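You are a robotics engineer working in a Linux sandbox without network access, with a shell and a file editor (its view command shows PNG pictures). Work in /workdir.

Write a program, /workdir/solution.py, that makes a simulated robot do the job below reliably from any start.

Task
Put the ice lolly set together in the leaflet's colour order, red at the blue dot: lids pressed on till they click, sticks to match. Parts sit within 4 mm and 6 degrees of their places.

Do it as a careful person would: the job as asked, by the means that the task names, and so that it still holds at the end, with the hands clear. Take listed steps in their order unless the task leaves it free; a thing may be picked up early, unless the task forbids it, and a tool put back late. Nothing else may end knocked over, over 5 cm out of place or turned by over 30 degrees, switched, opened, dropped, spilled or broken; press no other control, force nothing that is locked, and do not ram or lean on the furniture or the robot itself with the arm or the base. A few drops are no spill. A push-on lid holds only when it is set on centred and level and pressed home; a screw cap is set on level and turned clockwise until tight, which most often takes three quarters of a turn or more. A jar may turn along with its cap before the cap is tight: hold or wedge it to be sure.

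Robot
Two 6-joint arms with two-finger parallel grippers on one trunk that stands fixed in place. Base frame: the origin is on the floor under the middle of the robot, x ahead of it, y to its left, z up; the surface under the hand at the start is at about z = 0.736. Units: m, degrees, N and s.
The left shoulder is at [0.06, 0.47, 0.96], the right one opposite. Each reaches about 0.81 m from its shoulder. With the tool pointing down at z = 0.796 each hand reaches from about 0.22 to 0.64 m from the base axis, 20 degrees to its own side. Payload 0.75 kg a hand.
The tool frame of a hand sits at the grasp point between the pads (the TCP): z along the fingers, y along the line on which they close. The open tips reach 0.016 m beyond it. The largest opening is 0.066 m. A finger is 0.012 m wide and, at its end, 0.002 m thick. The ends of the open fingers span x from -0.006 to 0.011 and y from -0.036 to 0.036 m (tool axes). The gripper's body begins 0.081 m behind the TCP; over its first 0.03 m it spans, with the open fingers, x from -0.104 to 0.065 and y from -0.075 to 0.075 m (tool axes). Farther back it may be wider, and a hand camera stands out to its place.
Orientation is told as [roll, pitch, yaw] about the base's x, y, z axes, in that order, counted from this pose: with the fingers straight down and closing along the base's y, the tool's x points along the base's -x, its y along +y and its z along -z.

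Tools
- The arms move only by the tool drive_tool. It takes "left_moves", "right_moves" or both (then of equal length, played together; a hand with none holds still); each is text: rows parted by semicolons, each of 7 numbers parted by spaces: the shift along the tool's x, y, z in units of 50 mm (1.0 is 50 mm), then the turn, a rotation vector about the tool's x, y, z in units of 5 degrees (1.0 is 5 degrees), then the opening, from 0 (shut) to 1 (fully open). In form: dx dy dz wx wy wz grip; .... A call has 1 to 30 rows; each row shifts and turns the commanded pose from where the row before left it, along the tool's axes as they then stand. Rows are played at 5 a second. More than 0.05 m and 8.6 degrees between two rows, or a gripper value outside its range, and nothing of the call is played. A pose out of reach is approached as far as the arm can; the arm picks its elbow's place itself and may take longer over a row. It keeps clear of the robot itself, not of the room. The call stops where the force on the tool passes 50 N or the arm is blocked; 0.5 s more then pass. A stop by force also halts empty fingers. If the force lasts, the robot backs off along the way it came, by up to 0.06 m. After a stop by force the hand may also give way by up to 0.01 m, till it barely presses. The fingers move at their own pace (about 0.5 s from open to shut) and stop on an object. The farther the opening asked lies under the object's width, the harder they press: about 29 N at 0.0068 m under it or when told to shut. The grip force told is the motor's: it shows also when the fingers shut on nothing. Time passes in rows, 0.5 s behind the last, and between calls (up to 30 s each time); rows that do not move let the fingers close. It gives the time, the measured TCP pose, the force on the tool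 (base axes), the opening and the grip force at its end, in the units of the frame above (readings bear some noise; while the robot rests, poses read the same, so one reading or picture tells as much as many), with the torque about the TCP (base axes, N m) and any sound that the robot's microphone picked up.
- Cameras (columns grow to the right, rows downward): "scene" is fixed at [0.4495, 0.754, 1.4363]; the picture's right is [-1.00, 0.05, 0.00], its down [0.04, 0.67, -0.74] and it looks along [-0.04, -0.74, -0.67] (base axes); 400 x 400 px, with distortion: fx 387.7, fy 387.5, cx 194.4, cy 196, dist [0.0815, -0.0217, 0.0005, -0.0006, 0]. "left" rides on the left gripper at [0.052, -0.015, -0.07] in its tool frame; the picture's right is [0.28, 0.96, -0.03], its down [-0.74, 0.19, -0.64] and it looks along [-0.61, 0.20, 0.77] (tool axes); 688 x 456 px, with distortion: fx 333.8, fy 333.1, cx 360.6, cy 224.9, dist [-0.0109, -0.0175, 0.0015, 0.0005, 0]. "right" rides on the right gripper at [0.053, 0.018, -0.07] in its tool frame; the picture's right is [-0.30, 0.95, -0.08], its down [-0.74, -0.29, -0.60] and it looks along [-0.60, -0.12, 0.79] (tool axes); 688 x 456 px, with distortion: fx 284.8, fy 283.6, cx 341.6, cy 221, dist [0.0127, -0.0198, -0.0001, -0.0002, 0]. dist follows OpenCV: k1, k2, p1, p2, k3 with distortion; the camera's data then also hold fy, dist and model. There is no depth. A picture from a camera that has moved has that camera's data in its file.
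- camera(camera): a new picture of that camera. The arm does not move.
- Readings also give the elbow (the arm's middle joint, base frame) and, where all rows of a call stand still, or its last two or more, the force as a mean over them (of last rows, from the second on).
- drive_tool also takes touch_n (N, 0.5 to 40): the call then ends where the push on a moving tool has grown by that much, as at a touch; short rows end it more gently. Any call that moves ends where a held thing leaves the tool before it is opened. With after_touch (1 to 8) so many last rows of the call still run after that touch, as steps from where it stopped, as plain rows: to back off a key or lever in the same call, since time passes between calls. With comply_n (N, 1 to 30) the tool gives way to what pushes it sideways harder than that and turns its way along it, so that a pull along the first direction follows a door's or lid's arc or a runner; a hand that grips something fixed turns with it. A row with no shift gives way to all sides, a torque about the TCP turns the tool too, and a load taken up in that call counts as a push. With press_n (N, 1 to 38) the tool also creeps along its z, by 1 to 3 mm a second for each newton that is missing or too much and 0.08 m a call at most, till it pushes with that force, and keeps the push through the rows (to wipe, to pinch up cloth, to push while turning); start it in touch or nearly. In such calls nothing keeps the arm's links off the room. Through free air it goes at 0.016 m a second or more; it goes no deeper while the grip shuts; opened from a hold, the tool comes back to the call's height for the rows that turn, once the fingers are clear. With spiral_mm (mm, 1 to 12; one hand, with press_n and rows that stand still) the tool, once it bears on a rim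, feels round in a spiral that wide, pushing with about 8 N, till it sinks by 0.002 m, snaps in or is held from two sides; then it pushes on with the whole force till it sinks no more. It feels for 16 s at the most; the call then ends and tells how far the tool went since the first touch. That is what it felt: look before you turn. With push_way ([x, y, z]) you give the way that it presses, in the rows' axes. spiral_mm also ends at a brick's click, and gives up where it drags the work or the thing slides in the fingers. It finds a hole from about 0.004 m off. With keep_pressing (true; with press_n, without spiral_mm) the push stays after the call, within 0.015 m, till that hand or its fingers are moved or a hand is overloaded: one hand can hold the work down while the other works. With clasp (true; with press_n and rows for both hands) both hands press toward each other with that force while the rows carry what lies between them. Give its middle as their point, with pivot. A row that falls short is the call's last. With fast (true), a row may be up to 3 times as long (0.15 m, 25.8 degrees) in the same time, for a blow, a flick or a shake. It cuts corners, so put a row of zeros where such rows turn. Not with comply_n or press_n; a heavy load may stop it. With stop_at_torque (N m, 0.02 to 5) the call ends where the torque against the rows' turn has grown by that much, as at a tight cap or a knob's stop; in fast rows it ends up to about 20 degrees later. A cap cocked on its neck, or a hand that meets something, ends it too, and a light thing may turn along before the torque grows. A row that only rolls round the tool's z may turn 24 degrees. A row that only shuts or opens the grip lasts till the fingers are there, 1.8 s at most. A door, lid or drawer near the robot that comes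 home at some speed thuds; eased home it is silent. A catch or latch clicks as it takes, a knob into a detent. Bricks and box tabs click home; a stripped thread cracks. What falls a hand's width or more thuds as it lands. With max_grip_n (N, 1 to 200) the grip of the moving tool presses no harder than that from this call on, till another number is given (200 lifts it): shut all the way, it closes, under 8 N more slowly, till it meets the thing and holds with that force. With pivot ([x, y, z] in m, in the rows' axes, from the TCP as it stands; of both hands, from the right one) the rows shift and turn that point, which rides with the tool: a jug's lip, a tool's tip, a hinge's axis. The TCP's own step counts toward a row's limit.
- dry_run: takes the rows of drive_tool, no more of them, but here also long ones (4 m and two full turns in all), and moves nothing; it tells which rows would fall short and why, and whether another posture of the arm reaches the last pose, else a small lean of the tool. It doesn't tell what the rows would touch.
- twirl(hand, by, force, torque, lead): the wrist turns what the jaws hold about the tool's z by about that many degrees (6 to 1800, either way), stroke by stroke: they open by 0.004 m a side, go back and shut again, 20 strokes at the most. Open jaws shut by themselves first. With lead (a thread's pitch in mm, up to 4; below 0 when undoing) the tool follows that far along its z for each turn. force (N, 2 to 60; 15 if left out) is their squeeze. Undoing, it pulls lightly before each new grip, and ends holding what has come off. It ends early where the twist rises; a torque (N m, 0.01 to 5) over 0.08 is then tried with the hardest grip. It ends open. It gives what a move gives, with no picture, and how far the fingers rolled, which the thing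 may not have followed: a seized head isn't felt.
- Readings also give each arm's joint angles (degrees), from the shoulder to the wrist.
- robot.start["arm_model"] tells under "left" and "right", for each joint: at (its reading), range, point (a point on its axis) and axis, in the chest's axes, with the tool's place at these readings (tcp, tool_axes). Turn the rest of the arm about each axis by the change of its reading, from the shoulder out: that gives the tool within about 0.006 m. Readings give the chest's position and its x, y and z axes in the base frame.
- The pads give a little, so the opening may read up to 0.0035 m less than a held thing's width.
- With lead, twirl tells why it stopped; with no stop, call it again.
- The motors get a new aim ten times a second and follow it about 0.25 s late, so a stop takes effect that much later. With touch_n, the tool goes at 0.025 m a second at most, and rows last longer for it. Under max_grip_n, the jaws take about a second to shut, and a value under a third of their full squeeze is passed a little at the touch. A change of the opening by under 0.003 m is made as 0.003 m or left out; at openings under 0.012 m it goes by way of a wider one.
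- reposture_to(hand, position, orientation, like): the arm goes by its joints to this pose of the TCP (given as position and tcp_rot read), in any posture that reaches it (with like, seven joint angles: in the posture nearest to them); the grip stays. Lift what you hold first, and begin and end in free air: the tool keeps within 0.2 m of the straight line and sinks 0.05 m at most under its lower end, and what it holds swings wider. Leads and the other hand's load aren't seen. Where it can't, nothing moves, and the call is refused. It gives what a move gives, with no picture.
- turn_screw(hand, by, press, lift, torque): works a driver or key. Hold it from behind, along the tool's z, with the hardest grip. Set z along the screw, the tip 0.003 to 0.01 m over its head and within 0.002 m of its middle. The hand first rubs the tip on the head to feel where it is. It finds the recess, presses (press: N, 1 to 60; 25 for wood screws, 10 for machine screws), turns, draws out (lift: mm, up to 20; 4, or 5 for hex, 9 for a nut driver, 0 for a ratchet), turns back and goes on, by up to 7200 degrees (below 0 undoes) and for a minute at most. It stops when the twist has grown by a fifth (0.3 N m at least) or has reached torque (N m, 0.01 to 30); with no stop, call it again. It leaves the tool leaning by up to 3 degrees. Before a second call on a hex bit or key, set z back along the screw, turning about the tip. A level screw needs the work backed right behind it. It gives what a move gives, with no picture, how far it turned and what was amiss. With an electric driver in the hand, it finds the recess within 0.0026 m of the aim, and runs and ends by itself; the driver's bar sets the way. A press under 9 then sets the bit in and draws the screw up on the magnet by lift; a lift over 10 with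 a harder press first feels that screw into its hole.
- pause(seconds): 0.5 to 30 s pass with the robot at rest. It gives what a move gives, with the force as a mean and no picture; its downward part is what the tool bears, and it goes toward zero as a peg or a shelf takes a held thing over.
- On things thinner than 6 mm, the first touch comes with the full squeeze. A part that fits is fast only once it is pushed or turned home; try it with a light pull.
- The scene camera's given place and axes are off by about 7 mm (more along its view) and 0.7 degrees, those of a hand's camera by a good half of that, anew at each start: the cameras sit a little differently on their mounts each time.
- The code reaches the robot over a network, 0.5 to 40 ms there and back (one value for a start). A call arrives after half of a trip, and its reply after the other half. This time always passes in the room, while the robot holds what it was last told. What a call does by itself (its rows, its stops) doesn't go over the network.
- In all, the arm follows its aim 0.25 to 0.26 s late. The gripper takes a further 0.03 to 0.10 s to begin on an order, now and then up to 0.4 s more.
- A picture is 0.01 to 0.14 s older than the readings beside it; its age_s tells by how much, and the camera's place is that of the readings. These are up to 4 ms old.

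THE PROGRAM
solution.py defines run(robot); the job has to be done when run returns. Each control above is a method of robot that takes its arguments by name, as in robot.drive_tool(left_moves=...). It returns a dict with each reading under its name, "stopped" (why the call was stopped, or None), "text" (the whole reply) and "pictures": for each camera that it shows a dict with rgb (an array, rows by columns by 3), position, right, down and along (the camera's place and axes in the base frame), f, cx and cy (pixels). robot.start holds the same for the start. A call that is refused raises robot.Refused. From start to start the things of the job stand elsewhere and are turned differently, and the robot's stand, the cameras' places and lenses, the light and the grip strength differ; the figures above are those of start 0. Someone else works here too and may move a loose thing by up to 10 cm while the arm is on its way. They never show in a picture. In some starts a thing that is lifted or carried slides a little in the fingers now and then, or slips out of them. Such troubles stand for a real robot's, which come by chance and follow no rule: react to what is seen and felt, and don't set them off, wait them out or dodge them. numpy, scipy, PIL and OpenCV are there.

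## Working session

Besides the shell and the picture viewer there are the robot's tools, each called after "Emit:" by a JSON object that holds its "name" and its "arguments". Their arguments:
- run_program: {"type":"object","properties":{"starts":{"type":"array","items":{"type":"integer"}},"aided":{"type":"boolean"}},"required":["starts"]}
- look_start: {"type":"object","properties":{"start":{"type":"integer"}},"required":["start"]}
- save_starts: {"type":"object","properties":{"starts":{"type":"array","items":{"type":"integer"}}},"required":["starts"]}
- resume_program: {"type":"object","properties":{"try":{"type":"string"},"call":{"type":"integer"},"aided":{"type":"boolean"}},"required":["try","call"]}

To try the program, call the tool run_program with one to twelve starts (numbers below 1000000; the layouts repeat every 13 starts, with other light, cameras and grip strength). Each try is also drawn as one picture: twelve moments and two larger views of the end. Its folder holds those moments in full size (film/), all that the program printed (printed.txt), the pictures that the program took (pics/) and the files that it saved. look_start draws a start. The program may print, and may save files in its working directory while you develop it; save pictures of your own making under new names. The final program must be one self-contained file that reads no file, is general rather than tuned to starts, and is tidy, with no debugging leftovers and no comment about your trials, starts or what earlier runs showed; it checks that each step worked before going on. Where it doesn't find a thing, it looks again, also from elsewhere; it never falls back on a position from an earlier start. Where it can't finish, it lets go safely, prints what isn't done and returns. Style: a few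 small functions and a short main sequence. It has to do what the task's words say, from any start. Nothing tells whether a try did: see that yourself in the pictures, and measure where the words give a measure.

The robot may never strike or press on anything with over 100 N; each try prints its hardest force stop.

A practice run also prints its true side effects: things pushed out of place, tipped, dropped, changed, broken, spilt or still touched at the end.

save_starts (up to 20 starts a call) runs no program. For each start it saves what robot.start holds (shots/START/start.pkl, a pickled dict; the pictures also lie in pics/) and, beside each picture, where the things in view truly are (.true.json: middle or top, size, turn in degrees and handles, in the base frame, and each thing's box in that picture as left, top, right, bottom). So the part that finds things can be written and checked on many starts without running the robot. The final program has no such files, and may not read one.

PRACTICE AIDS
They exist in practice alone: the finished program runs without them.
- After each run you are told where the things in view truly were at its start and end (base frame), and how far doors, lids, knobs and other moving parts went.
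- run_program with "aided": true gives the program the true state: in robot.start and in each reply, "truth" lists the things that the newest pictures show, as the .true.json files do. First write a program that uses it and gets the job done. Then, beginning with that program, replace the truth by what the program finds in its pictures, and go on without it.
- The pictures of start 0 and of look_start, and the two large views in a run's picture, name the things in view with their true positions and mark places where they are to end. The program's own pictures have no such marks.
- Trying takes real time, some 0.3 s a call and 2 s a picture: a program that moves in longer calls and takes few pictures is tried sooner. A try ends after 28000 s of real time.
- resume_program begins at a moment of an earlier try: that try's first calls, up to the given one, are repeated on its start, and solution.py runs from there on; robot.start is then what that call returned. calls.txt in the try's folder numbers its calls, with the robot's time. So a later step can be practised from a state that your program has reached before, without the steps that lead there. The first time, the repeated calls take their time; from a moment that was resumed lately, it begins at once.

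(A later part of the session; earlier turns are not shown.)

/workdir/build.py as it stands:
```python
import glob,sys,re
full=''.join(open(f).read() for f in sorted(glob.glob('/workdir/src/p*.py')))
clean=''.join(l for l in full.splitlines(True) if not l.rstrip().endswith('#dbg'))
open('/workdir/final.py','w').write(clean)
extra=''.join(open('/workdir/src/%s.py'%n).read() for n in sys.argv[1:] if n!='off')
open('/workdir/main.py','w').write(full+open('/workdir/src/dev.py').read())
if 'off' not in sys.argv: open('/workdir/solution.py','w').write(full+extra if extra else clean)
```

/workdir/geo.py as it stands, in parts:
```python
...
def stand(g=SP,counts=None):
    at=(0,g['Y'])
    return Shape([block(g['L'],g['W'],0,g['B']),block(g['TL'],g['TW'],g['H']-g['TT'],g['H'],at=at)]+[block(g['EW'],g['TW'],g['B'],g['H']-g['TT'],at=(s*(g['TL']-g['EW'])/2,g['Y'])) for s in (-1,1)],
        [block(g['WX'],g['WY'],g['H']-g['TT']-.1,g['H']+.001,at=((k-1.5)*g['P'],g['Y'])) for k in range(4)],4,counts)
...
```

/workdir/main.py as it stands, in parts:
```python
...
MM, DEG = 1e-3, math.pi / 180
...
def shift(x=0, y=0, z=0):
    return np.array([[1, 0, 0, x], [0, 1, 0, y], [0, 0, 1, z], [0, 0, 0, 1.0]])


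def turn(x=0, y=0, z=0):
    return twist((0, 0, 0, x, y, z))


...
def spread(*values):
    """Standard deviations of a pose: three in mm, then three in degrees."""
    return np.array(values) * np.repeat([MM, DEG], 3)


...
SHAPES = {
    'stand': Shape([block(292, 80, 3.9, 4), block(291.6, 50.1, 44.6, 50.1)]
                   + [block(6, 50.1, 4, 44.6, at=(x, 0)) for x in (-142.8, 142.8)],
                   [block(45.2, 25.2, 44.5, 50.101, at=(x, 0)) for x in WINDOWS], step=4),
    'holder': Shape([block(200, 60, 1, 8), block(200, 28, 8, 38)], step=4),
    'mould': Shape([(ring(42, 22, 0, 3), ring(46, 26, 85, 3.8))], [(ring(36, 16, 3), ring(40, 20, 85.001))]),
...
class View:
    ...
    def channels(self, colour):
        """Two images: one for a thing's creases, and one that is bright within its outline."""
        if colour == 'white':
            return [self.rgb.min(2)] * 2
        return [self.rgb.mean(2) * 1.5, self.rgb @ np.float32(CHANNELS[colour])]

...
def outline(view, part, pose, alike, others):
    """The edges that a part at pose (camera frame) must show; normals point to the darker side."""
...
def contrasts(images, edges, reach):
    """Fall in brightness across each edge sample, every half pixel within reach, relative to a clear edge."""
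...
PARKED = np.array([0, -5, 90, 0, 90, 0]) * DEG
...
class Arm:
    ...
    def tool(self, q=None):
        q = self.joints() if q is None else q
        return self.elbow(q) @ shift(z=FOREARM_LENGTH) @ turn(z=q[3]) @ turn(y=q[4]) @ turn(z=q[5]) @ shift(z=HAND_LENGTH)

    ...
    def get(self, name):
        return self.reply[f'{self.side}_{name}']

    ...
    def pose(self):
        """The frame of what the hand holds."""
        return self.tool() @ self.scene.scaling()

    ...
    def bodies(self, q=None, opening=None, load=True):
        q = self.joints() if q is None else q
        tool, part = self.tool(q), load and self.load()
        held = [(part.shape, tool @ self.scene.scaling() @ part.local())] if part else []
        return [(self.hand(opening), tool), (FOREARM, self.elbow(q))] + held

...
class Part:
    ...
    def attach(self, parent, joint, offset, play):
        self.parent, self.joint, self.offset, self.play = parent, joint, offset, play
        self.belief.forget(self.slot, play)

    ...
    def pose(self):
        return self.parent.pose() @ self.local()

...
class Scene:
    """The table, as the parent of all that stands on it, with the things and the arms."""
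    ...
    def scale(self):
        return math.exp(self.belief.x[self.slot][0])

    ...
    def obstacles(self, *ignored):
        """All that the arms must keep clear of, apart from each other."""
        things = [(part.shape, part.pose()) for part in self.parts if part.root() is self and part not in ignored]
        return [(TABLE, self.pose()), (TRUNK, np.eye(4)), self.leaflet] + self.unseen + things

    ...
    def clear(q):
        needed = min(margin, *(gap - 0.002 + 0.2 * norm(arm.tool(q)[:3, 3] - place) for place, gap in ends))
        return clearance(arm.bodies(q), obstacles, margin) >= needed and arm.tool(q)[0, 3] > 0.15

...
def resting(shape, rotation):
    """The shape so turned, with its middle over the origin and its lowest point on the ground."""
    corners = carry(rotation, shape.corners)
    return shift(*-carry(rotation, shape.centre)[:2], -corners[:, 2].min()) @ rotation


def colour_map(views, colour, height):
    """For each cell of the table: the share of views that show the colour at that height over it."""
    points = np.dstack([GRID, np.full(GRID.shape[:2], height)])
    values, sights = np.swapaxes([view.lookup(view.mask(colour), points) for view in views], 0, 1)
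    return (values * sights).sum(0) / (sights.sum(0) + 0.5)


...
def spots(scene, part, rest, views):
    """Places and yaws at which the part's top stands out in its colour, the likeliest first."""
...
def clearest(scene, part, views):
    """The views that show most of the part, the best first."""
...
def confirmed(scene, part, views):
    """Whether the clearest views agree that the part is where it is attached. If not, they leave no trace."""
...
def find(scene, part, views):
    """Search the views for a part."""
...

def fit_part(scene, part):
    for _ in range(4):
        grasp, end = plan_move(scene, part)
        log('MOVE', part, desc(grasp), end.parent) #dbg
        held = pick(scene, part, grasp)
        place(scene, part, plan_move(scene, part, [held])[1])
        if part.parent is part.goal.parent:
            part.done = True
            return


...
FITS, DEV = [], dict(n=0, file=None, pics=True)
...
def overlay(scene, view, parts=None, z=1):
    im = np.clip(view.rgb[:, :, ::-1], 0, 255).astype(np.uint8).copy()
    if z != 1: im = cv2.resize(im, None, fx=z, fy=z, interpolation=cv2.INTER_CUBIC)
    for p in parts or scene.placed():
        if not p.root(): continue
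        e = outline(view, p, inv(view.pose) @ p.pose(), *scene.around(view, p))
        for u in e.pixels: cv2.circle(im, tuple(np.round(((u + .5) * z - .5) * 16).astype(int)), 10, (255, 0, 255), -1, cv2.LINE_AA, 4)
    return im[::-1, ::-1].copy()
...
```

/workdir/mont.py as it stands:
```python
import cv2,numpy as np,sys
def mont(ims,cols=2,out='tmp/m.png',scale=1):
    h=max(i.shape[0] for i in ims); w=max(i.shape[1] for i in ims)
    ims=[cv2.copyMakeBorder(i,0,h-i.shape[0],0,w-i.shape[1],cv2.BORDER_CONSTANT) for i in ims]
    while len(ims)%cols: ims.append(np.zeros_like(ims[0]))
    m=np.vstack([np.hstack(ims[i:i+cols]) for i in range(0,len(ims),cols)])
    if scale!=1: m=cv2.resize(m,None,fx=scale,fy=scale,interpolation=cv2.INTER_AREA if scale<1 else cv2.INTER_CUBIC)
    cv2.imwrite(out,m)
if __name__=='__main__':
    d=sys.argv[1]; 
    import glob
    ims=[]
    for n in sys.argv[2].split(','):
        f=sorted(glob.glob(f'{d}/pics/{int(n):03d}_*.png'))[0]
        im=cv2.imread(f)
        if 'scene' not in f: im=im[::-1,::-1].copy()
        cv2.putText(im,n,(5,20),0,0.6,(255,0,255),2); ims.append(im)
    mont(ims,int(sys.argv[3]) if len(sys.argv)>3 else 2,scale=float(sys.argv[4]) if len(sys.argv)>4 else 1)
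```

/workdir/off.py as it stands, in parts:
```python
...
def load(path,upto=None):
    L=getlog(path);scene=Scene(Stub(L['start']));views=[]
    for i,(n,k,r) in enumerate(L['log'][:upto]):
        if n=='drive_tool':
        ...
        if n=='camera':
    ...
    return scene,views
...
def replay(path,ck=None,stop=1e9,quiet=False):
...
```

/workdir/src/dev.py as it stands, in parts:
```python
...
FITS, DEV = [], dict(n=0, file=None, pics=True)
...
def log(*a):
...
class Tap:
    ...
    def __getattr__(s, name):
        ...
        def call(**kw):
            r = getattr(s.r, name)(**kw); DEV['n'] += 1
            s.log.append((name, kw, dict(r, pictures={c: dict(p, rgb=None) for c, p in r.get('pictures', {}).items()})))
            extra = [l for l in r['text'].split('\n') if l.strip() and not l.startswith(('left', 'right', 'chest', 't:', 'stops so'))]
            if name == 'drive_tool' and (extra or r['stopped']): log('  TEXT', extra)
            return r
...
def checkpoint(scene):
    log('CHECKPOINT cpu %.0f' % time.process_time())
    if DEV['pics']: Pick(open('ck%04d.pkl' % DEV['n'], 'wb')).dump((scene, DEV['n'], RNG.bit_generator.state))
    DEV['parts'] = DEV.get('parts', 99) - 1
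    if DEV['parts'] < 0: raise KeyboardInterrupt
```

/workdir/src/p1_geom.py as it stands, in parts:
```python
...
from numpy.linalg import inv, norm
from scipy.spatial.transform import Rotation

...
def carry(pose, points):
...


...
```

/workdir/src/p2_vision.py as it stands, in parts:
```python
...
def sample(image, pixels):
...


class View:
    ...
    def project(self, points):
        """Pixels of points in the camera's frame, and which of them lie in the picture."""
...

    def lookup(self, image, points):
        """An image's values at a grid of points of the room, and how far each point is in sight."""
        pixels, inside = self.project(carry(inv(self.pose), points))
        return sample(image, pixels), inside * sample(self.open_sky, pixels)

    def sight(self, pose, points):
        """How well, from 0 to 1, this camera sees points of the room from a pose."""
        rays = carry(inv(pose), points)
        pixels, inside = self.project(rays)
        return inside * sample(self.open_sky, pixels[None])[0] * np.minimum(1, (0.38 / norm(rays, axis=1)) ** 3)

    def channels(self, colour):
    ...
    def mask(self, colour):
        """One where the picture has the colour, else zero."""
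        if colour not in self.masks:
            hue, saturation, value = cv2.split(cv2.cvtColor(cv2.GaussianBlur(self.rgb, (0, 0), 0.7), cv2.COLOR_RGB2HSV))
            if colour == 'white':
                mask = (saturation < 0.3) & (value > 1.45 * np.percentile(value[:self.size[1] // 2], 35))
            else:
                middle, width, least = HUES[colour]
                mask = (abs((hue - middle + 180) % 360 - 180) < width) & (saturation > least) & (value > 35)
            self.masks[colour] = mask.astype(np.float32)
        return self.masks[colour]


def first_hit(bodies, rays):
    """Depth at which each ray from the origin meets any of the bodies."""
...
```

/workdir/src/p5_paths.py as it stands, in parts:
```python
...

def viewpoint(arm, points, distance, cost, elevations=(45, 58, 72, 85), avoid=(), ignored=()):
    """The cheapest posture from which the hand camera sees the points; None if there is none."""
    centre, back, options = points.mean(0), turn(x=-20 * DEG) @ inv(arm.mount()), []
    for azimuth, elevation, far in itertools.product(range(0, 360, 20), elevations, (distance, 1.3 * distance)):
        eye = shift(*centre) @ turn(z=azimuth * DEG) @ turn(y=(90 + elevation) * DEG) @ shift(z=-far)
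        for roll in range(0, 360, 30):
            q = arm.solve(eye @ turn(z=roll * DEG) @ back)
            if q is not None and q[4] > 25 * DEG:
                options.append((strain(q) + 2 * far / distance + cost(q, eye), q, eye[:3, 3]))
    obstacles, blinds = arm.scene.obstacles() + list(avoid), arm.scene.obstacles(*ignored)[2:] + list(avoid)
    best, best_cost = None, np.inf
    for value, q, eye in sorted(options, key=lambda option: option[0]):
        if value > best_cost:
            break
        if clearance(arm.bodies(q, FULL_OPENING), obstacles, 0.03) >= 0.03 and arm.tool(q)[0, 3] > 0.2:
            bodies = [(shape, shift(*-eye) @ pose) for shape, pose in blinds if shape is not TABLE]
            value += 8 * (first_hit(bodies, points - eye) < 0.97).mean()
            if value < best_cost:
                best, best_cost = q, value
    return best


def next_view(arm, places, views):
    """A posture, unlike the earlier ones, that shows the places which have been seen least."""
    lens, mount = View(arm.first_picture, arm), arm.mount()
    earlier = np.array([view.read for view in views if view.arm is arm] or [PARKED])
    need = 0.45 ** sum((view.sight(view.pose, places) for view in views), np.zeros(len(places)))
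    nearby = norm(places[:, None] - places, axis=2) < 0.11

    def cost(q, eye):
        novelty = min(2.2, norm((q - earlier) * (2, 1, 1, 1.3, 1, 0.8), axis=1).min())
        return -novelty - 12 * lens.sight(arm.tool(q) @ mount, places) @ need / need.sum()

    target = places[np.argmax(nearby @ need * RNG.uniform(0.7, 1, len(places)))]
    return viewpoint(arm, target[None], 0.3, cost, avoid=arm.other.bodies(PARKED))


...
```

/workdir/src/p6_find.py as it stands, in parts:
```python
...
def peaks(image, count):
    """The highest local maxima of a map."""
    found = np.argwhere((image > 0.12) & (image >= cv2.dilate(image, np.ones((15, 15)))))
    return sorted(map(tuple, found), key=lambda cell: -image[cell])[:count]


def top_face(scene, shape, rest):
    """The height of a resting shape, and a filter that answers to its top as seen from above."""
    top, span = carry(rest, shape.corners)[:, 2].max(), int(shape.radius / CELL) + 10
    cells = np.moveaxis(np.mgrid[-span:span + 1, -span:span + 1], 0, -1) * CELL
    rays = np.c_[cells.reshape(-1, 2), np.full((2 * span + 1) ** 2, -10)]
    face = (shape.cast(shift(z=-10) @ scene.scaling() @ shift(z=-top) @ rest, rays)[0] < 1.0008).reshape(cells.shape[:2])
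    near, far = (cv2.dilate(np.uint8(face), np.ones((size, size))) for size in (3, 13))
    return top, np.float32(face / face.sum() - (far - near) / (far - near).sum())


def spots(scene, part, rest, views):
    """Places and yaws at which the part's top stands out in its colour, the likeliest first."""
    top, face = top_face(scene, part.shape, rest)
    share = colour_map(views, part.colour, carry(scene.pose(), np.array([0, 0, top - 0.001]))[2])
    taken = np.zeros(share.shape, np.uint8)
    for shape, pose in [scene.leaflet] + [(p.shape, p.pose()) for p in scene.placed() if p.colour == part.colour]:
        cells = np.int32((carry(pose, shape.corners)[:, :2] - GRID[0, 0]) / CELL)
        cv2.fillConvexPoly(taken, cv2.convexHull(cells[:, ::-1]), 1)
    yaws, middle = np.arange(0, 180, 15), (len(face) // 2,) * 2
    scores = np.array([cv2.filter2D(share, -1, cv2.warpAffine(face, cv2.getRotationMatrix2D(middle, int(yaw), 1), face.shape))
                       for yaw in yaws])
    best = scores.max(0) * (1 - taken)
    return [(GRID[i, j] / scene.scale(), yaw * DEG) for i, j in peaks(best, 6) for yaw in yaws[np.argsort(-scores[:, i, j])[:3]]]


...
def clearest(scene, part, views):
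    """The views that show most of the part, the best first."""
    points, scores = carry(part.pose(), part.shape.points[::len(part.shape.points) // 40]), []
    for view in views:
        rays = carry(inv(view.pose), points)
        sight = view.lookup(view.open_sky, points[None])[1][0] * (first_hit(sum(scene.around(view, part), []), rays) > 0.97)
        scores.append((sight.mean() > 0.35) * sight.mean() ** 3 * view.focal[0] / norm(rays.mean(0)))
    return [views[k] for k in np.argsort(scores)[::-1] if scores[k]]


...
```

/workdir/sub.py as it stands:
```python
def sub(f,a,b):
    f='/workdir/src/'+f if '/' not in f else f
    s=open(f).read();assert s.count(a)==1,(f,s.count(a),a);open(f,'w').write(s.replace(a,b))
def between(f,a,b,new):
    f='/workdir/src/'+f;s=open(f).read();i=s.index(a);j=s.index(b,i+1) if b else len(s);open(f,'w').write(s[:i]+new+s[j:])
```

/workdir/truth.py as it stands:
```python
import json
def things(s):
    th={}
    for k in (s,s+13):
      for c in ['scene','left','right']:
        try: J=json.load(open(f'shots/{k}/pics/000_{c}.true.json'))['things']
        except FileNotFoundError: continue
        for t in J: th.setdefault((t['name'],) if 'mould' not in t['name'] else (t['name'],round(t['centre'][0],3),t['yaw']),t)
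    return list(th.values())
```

```bash
cd /workdir && grep settle runs/008_start0/log.txt | cut -c1-60 | head -46 | paste - - ; cat > ov.py <<'EOF'
import sys,cv2
from mont import mont
ims=[]
for n in sys.argv[2].split(','):
    im=cv2.imread('runs/%s/o%04d.jpg'%(sys.argv[1],int(n)));cv2.putText(im,n,(5,20),0,0.6,(255,255,0),2);ims.append(im)
mont(ims,int(sys.argv[3]) if len(sys.argv)>3 else 2,scale=float(sys.argv[4]) if len(sys.argv)>4 else 1)
EOF
python3 ov.py 008_start0 131,132,139,140; python3 t4.py 008_start0:58
```

```text
#125    settle [ 0.00 -0.00  0.00  0.00 -0.00  0.00]	#132    settle [ 0.63 -0.45  2.81 -0.80 -3.15  0.00]
#133    settle [-0.47 -0.33  0.21 -0.00 -0.00  0.00]	#134    settle [ 0.11 -0.18  0.00 -0.00  0.00  0.00]
#135    settle [-0.20 -0.00  0.00 -0.00  0.00  0.00]	#136    settle [ 0.18  0.00  0.00 -0.00  0.00  0.00]
#137    settle [-0.07  0.00  0.00 -0.00  0.00  0.00]	#138    settle [ 0.00  0.00  0.00 -0.00  0.00  0.00]
#140    settle [ 0.15  4.70 -9.98 -0.00  9.83 -0.79]	#141    settle [-0.18  0.75 -0.61 -0.00 -0.00  0.00]
#142    settle [ 0.46  0.18  0.00 -0.61 -0.00  0.00]	#143    settle [-0.13 -0.00  0.00 -0.00 -0.00  0.00]
#144    settle [-0.09 -0.28  0.00 -0.00 -0.00  0.00]	#145    settle [ 0.10  0.00  0.00 -0.00  0.00  0.63]
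#146    settle [-0.09  0.37 -0.39  0.00 -0.00  0.00]	#147    settle [ 0.09  0.27 -0.28 -0.00  0.00  0.00]
#148    settle [ 0.08  0.40 -0.75 -0.00 -0.00 -0.00]	#149    settle [ 0.00 -0.00  0.00  0.00 -0.00 -0.00]
#151    settle [ -0.15  10.87 -22.49   0.66  17.16  -2.15]	#152    settle [-0.18  4.35 -8.62 -0.00  2.68  0.00]
#153    settle [ 0.00  2.91 -5.88 -0.00  2.27  0.00]	#154    settle [ 0.30  3.52 -7.30 -0.64  3.45  0.00]
#155    settle [ 0.00  2.23 -4.85  0.00  1.66  0.00]	#156    settle [ 0.00  2.78 -5.95  0.00  2.28  0.00]
#157    settle [ 0.00  0.82 -1.98  0.00  0.00  0.00]	#158    settle [ 0.00  0.83 -1.99  0.00 -0.00  0.00]
#159    settle [ 0.00  0.82 -1.97  0.00  0.00  0.00]	#160    settle [-0.16  3.14 -6.67  0.00  2.13  0.00]
#161    settle [-0.18  2.41 -5.23  0.00  1.15  0.00]	#162    settle [-0.18  2.43 -5.29  0.00  1.19  0.00]
#163    settle [-0.18  2.43 -5.29  0.00  1.19  0.00]	#164    settle [-0.18  2.45 -5.32  0.00  1.21  0.00]
#165    settle [-0.18  3.52 -7.41  0.00  2.59  0.00]	#166    settle [-0.19  3.11 -6.61  0.00  2.08  0.00]
#167    settle [-0.19  3.11 -6.61  0.00  2.08  0.00]	#168    settle [-0.18  3.06 -6.50  0.00  2.02  0.00]
#169    settle [-0.19  3.31 -7.00  0.00  2.34  0.00]	#170    settle [-0.17  2.89 -6.15 -0.00  1.79  0.00]
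#171    settle [-0.13  1.96 -4.31 -0.00  0.69  0.00]	#172    settle [-0.12  1.31 -3.00 -0.00  0.00  0.00]
#173    settle [-0.13  3.27 -6.89 -0.00  2.33  0.00]	#174    settle [-0.12  3.36 -7.07 -0.00  2.44  0.00]
#175    settle [-0.12  3.22 -6.79 -0.00  2.27  0.00]	#176    settle [-0.10  2.72 -5.79 -0.00  1.64  0.69]
    if settle(part.parent, pose, foot(part), KINDS[part.kind	  File "solution.py", line 763, in settle
008_start0 22 True scale 1.059 True rygb dot -1 | 3/0 4/0 MISSING(white mould) [0.90 0.90 0.90 0.93] MISSING(white mould) [0.77 0.87 0.88 0.95] MISSING(white mould) [0.77 0.88 0.88 0.93] 1/0 4/0 3/0 3/0 4/0 3/1 3/0 3/0 34s [[0.496, 0.402, 0.782], [0.395, 0.359, 0.782], [0.481, 0.313, 0.782]]
```

View /workdir/tmp/m.png

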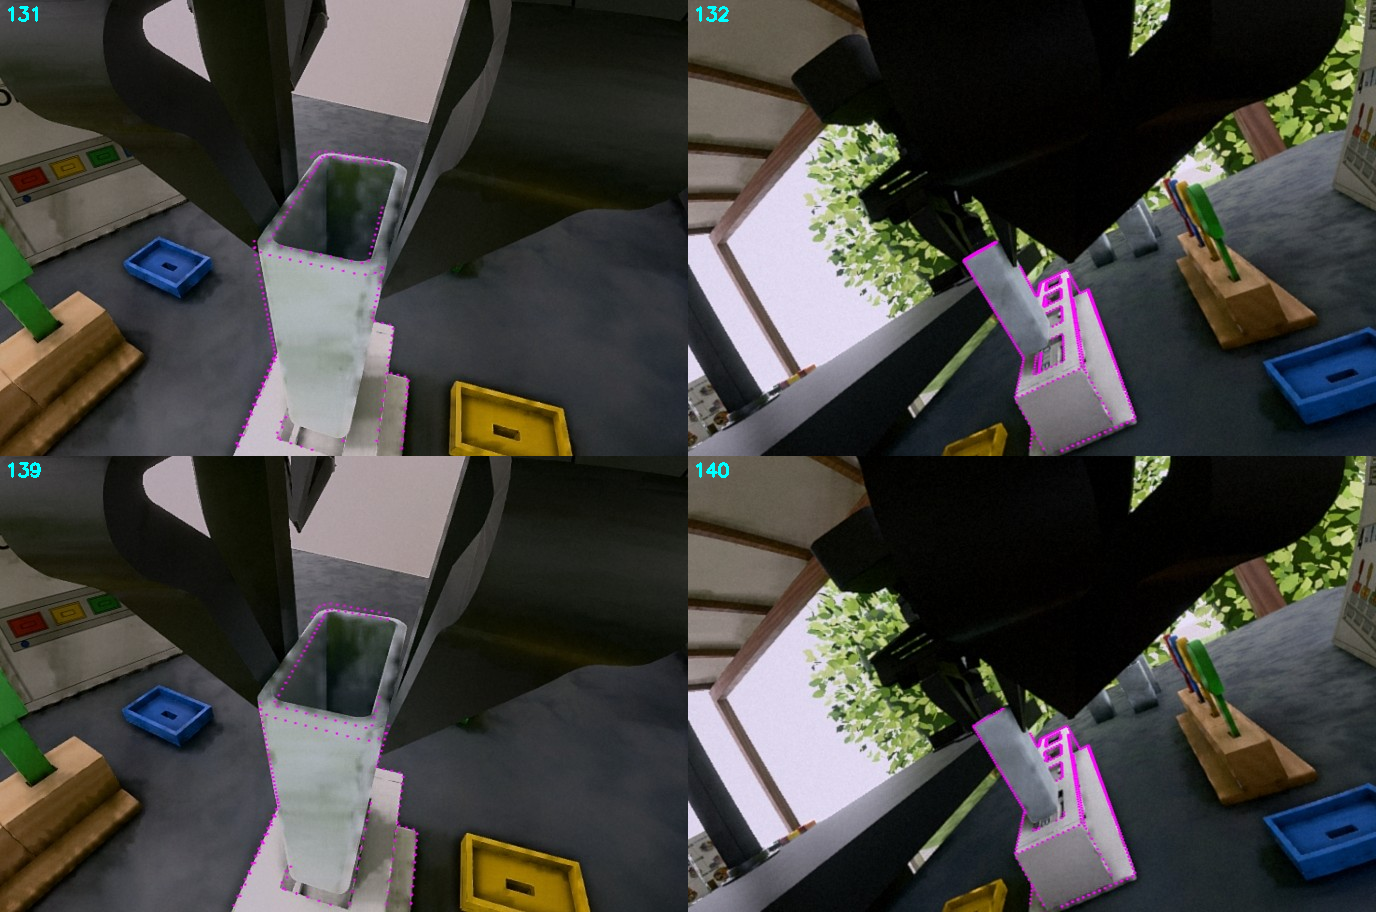

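```bash
cd /workdir && cat > t12.py <<'EOF'
from off import *
scene,views=pickle.load(open('tmp/scene0.pkl','rb'))
p=scene.moulds[3]
print([(s*scene.scale()*1000//1,round(y/DEG)) for s,y in spots(scene,p,np.eye(4),views)][::3])
m=colour_map(views,'white',scene.pose()[2,3]+.084*scene.scale())
for p,(x,y,a) in zip(scene.moulds[1:],[(.493,.401,-5),(.392,.358,-9),(.478,.312,172)]):
    p.attach(scene,shift(*np.array([x,y])/scene.scale()),turn(z=a*DEG),spread(5,5,.2,.1,.1,7))
    vs=clearest(scene,p,views);FITS.clear();print(confirmed(scene,p,views),[(f[0].n,f[2] and round(f[2].quality.item(),2),f[3] and int(f[3])) for f in FITS])
mont([cv2.cvtColor(cv2.resize(np.uint8(m*255),None,fx=1.4,fy=1.4),cv2.COLOR_GRAY2BGR)]+[overlay(scene,v,scene.moulds) for v in vs[:3]],scale=.8)
EOF
python3 t12.py; ls -l --time-style=full-iso runs/008_start0/pics/*.png runs/008_start0/*.jpg | awk '{print $7,$9}' | tail -12
```

```text
[(array([375.00, 625.00]), 75), (array([377.00, 324.00]), 45), (array([562.00, 237.00]), 150), (array([ 242.00, -523.00]), 0), (array([477.00, 439.00]), 135), (array([517.00, 627.00]), 75)]
True [(22, 0.86, 14), (15, 0.89, 7), (13, 0.87, 7), (5, 0.88, 8), (33, 0.85, 3)]
True [(33, 0.88, 0), (15, 0.81, 11), (13, 0.86, 1), (41, 0.78, 0), (5, 0.75, 1)]
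True [(13, 0.85, 0), (5, 0.79, 0), (33, 0.87, 1), (41, 0.8, 1), (25, 0.87, 9)]
00:00:00.000000000 runs/008_start0/pics/145_right.png
00:00:00.000000000 runs/008_start0/pics/148_right.png
00:00:00.000000000 runs/008_start0/pics/152_right.png
00:00:00.000000000 runs/008_start0/pics/155_left.png
00:00:00.000000000 runs/008_start0/pics/157_left.png
00:00:00.000000000 runs/008_start0/pics/161_left.png
00:00:00.000000000 runs/008_start0/pics/165_left.png
00:00:00.000000000 runs/008_start0/pics/166_right.png
00:00:00.000000000 runs/008_start0/pics/173_left.png
00:00:00.000000000 runs/008_start0/pics/174_right.png
00:00:00.000000000 runs/008_start0/pics/184_left.png
00:00:00.000000000 runs/008_start0/pics/185_right.png
```

View /workdir/tmp/m.png

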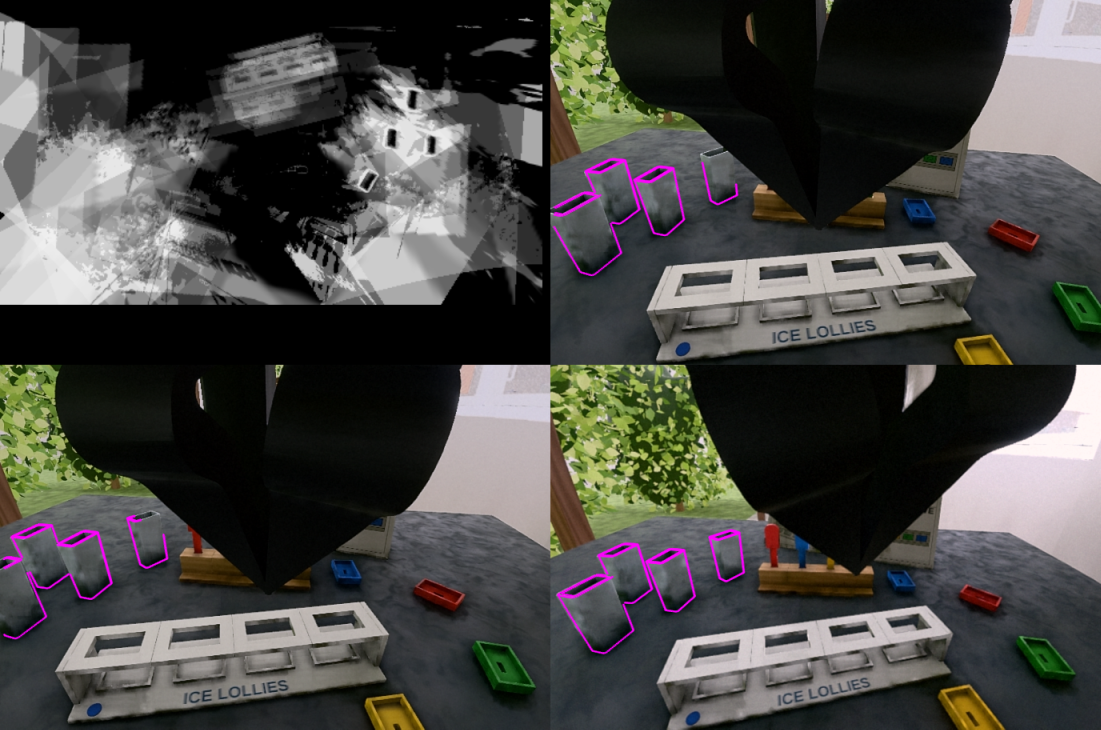

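```bash
cd /workdir && python3 - <<'EOF'
from sub import *
sub('p2_vision.py',"mask = (saturation < 0.3) & (value > 1.45 * np.percentile(value[:self.size[1] // 2], 35))","mask = (saturation < 0.3) * np.clip(value / (cv2.blur(value, (81, 81)) + 5) - 0.6, 0, 1)")
sub('p2_vision.py','"""One where the picture has the colour, else zero."""','"""One where the picture has the colour, else zero. White counts as far as it outshines what is round it."""')
between('p6_find.py',"    near, far = (cv2.dilate","def spots",'''    near, far = (cv2.dilate(np.uint8(face), np.ones((size, size))) for size in (3, 13))
    around = (far - near) * (1 + 4 * binary_fill_holes(face))
    return top, np.float32(face / face.sum() - around / around.sum())


''')
sub('p1_geom.py','from scipy.spatial','from scipy.ndimage import binary_fill_holes\nfrom scipy.spatial')
sub('p2_vision.py','''        pixels, inside = self.project(carry(inv(self.pose), points))
        return sample(image, pixels), inside * sample(self.open_sky, pixels)

    def sight(self, pose, points):
        """How well, from 0 to 1, this camera sees points of the room from a pose."""
        rays = carry(inv(pose), points)
        pixels, inside = self.project(rays)
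        return inside * sample(self.open_sky, pixels[None])[0] * np.minimum(1, (0.38 / norm(rays, axis=1)) ** 3)
''','''        rays = carry(inv(self.pose if pose is None else pose), points)
        pixels, inside = self.project(rays)
        nearness = np.minimum(1, 0.38 / norm(rays, axis=2)) ** 3
        return sample(image, pixels), inside * nearness * sample(self.open_sky, pixels)

    def sight(self, points, pose=None):
        return self.lookup(self.open_sky, points[None], pose)[1][0]
''')
sub('p2_vision.py','''    def lookup(self, image, points):
        """An image's values at a grid of points of the room, and how far each point is in sight."""''','''    def lookup(self, image, points, pose=None):
        """An image's values at a grid of points of the room, and how well each is in sight, from 0 to 1."""''')
sub('p5_paths.py','view.sight(view.pose, places)','view.sight(places)')
sub('p5_paths.py','-novelty - 12 * lens.sight(arm.tool(q) @ mount, places)','-1.5 * novelty - 8 * lens.sight(places, arm.tool(q) @ mount)')
sub('p5_paths.py',"cost, avoid=arm.other.bodies(PARKED))","cost, (55, 70, 85), arm.other.bodies(PARKED))")
sub('p5_paths.py',"elevations=(45, 58, 72, 85), avoid=(), ignored=()","elevations, avoid")
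sub('p5_paths.py',"obstacles, blinds = arm.scene.obstacles() + list(avoid), arm.scene.obstacles(*ignored)[2:] + list(avoid)\n    best, best_cost = None, np.inf","obstacles, best, best_cost = arm.scene.obstacles() + avoid, None, np.inf")
sub('p5_paths.py',"in blinds if","in obstacles if")
between('p6_find.py',"        sight = view.lookup(view.open_sky","    return [views[k]",'''        sight = ((view.sight(points) > 0.1) & (first_hit(sum(scene.around(view, part), []), rays) > 0.97)).mean()
        scores.append((sight > 0.35) * sight ** 3 * view.focal[0] / norm(rays.mean(0)))
''')
sub('dev.py',"r = getattr(s.r, name)(**kw); DEV['n'] += 1","t = time.time(); r = getattr(s.r, name)(**kw); DEV['n'] += 1; DEV[name] = DEV.get(name, 0) + np.array([time.time() - t, 1])")
sub('dev.py',"log('CHECKPOINT cpu %.0f' % time.process_time())","log('CHECKPOINT cpu %.0f' % time.process_time(), DEV.get('camera'), DEV.get('drive_tool'))")
EOF
python3 t4.py 008_start0:58 005_start2 005_start4 & python3 t4.py  007_start0:52 005_start0; wait
```

```text
Traceback (most recent call last):
  File "/workdir/t4.py", line 7, in <module>
    'dot',dot_end(scene,views)*round(math.cos((yaw(scene.stand)-st['yaw'])*DEG)),end=' | ')
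          ~~~~~~~^^^^^^^^^^^^^
  File "/workdir/main.py", line 959, in dot_end
    seen = [sum(np.prod(view.lookup(view.mask('blue'), carry(scene.stand.pose(), dot * (end, end, 1))), axis=0).mean()
            ~~~^^^^^^^^^^^^^^^^^^^^^^^^^^^^^^^^^^^^^^^^^^^^^^^^^^^^^^^^^^^^^^^^^^^^^^^^^^^^^^^^^^^^^^^^^^^^^^^^^^^^^^^
  File "/workdir/main.py", line 959, in <genexpr>
    seen = [sum(np.prod(view.lookup(view.mask('blue'), carry(scene.stand.pose(), dot * (end, end, 1))), axis=0).mean()
                                                             ~~~~~~~~~~~~~~~~^^
  File "/workdir/main.py", line 593, in pose
    return self.parent.pose() @ self.local()
           ^^^^^^^^^^^^^^^^
AttributeError: 'NoneType' object has no attribute 'pose'
Traceback (most recent call last):
  File "/workdir/t4.py", line 7, in <module>
    'dot',dot_end(scene,views)*round(math.cos((yaw(scene.stand)-st['yaw'])*DEG)),end=' | ')
          ~~~~~~~^^^^^^^^^^^^^
  File "/workdir/main.py", line 959, in dot_end
    seen = [sum(np.prod(view.lookup(view.mask('blue'), carry(scene.stand.pose(), dot * (end, end, 1))), axis=0).mean()
            ~~~^^^^^^^^^^^^^^^^^^^^^^^^^^^^^^^^^^^^^^^^^^^^^^^^^^^^^^^^^^^^^^^^^^^^^^^^^^^^^^^^^^^^^^^^^^^^^^^^^^^^^^^
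  File "/workdir/main.py", line 959, in <genexpr>
    seen = [sum(np.prod(view.lookup(view.mask('blue'), carry(scene.stand.pose(), dot * (end, end, 1))), axis=0).mean()
                                                             ~~~~~~~~~~~~~~~~^^
  File "/workdir/main.py", line 593, in pose
    return self.parent.pose() @ self.local()
           ^^^^^^^^^^^^^^^^
AttributeError: 'NoneType' object has no attribute 'pose'
```

```bash
cd /workdir && cat > t12.py <<'EOF'
from off import *
ims=[]
for path in ['008_start0:58','005_start2','005_start4']:
    path,_,upto=path.partition(':');scene,views=load(path,int(upto) if upto else None)
    st=[x for x in things(int(path.split('start')[-1])) if x['name']=='lolly stand'][0]
    print(st['centre'],st['yaw']%180,[(np.int32(s*1000).tolist(),round(y/DEG)) for s,y in spots(scene,scene.stand,resting(scene.stand.shape,np.eye(4)),views)][::3])
    FITS.clear();print(find(scene,scene.stand,views),[(f[0].n,f[2] and round(f[2].quality.item(),2)) for f in FITS][:12])
    ims.append(cv2.cvtColor(np.uint8(colour_map(views,'white',.788)*255),cv2.COLOR_GRAY2BGR))
mont(ims,3,scale=.9)
EOF
python3 t12.py
```

```text
[0.361, 0.069, 0.763] 104.0 [([197, -505], 0)]
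False [(46, 0.09), (36, 0.31), (46, 0.03), (36, 0.03), (46, 0.06), (36, 0.04)]
[0.398, 0.048, 0.766] 26.0 [([390, 49], 30), ([327, 17], 30), ([459, 87], 30), ([265, -17], 30), ([522, 122], 30)]
True [(38, 0.82), (5, 0.86), (35, 0.7), (24, 0.82), (20, 0.79)]
[0.377, 0.064, 0.756] 91.0 [([375, 64], 90), ([377, 132], 90), ([375, -2], 90)]
True [(13, 0.93), (36, 0.8), (41, 0.9), (21, 0.73), (5, 0.94)]
```

View /workdir/tmp/m.png

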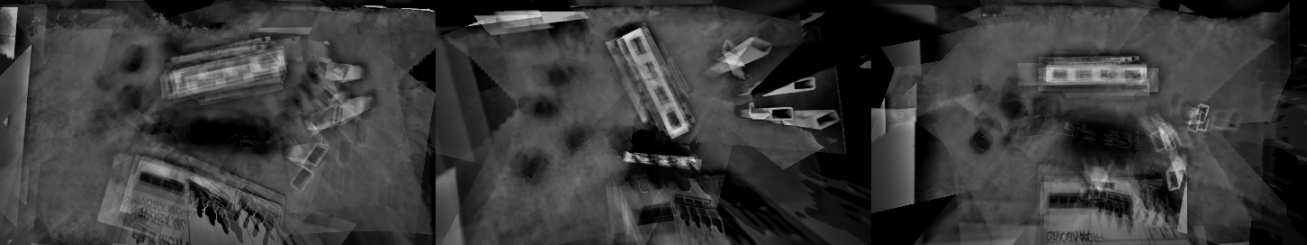

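```bash
cd /workdir && python3 - <<'EOF'
from sub import *
sub('p6_find.py',"    near, far = (cv2.dilate","    face = face if shape is SHAPES['mould'] else binary_fill_holes(face)\n    near, far = (cv2.dilate")
sub('p6_find.py',"image > 0.12","image > 0.06")
EOF
export OMP_NUM_THREADS=1 OPENBLAS_NUM_THREADS=1; python3 t4.py 008_start0:58 005_start2 005_start4 & sleep 1; python3 t4.py  007_start0:52 005_start0; wait
```

```text
007_start0 20 True scale 1.060 True rygb dot -1 | 3/0 3/1 4/0 2/1 2/0 1/0 0/0 1/0 1/0 1/1 1/1 2/1 1/1 9s []
005_start0 18 True scale 1.063 True rygb dot -1 | 5/0 4/0 4/1 4/0 MISSING(white mould) [0.89 0.94 0.94 0.95] 2/0 2/0 2/0 2/0 3/0 2/0 2/0 2/0 19s [[0.496, 0.402, 0.782]]
008_start0 22 True scale 1.059 True rygb dot -1 | 3/0 4/0 3/1 5/2 5/1 2/0 3/0 3/0 4/0 4/0 4/1 3/0 4/0 9s []
005_start2 18 True scale 1.069 True rygb dot -1 | 2/0 7/0 6/0 MISSING(white mould) [0.73 0.78 0.83 0.83] MISSING(white mould) [0.74 0.74 0.83 0.83] 5/1 4/0 1/0 2/0 2/1 3/2 3/4 1/1 24s [[0.489, 0.434, 0.785], [0.411, 0.382, 0.785]]
005_start4 18 True scale 0.991 True rygb dot -1 | 2/1 1/0 1/0 2/0 1/0 2/1 1/0 2/0 1/1 7/0 2/0 2/0 3/1 8s []
```

```bash
cd /workdir && cat >> off.py <<'EOF'
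def zoom(scene,view,parts,z=3,pad=25):
    "crop round parts[0]; green = matched edge samples, red = not"
    im=cv2.resize(np.clip(view.rgb[:,:,::-1],0,255).astype(np.uint8),None,fx=z,fy=z,interpolation=cv2.INTER_CUBIC);box=None
    for p in parts:
        e=outline(view,p,inv(view.pose)@p.pose(),*scene.around(view,p))
        if not len(e.pixels): continue
        f=contrasts(view.channels(p.colour),e,1).max(1)
        for u,c in zip(e.pixels,f): cv2.circle(im,tuple(np.round(((u+.5)*z-.5)*16).astype(int)),16,(0,255,0) if c>.8 else (0,0,255),-1,cv2.LINE_AA,4)
        if box is None: c=view.project(carry(inv(view.pose)@p.pose(),p.shape.corners))[0];box=np.int32(np.maximum(c.min(0)-pad,0)*z),np.int32((c.max(0)+pad)*z)
    return im[box[0][1]:box[1][1],box[0][0]:box[1][0]][::-1,::-1].copy()
VIEWS={}
def _keep(self,arm,f=Scene.snap):
    v=f(self,arm);VIEWS[v.n]=v;return v
Scene.snap=_keep
EOF
cat > t12.py <<'EOF'
from off import *
ims=[]
for stop,ns in ((124,[124]),(128,[128]),(132,[131,132])):
    scene,F=replay('008_start0',119,stop,True);p=F['fit_part']['part']
    ims+=[zoom(scene,VIEWS[n],[p],2 if n<132 else 4,15) for n in ns]
mont(ims,4)
EOF
python3 t12.py
```

```text
ENDED End(124)
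ENDED End(128)
ENDED End(132)
```

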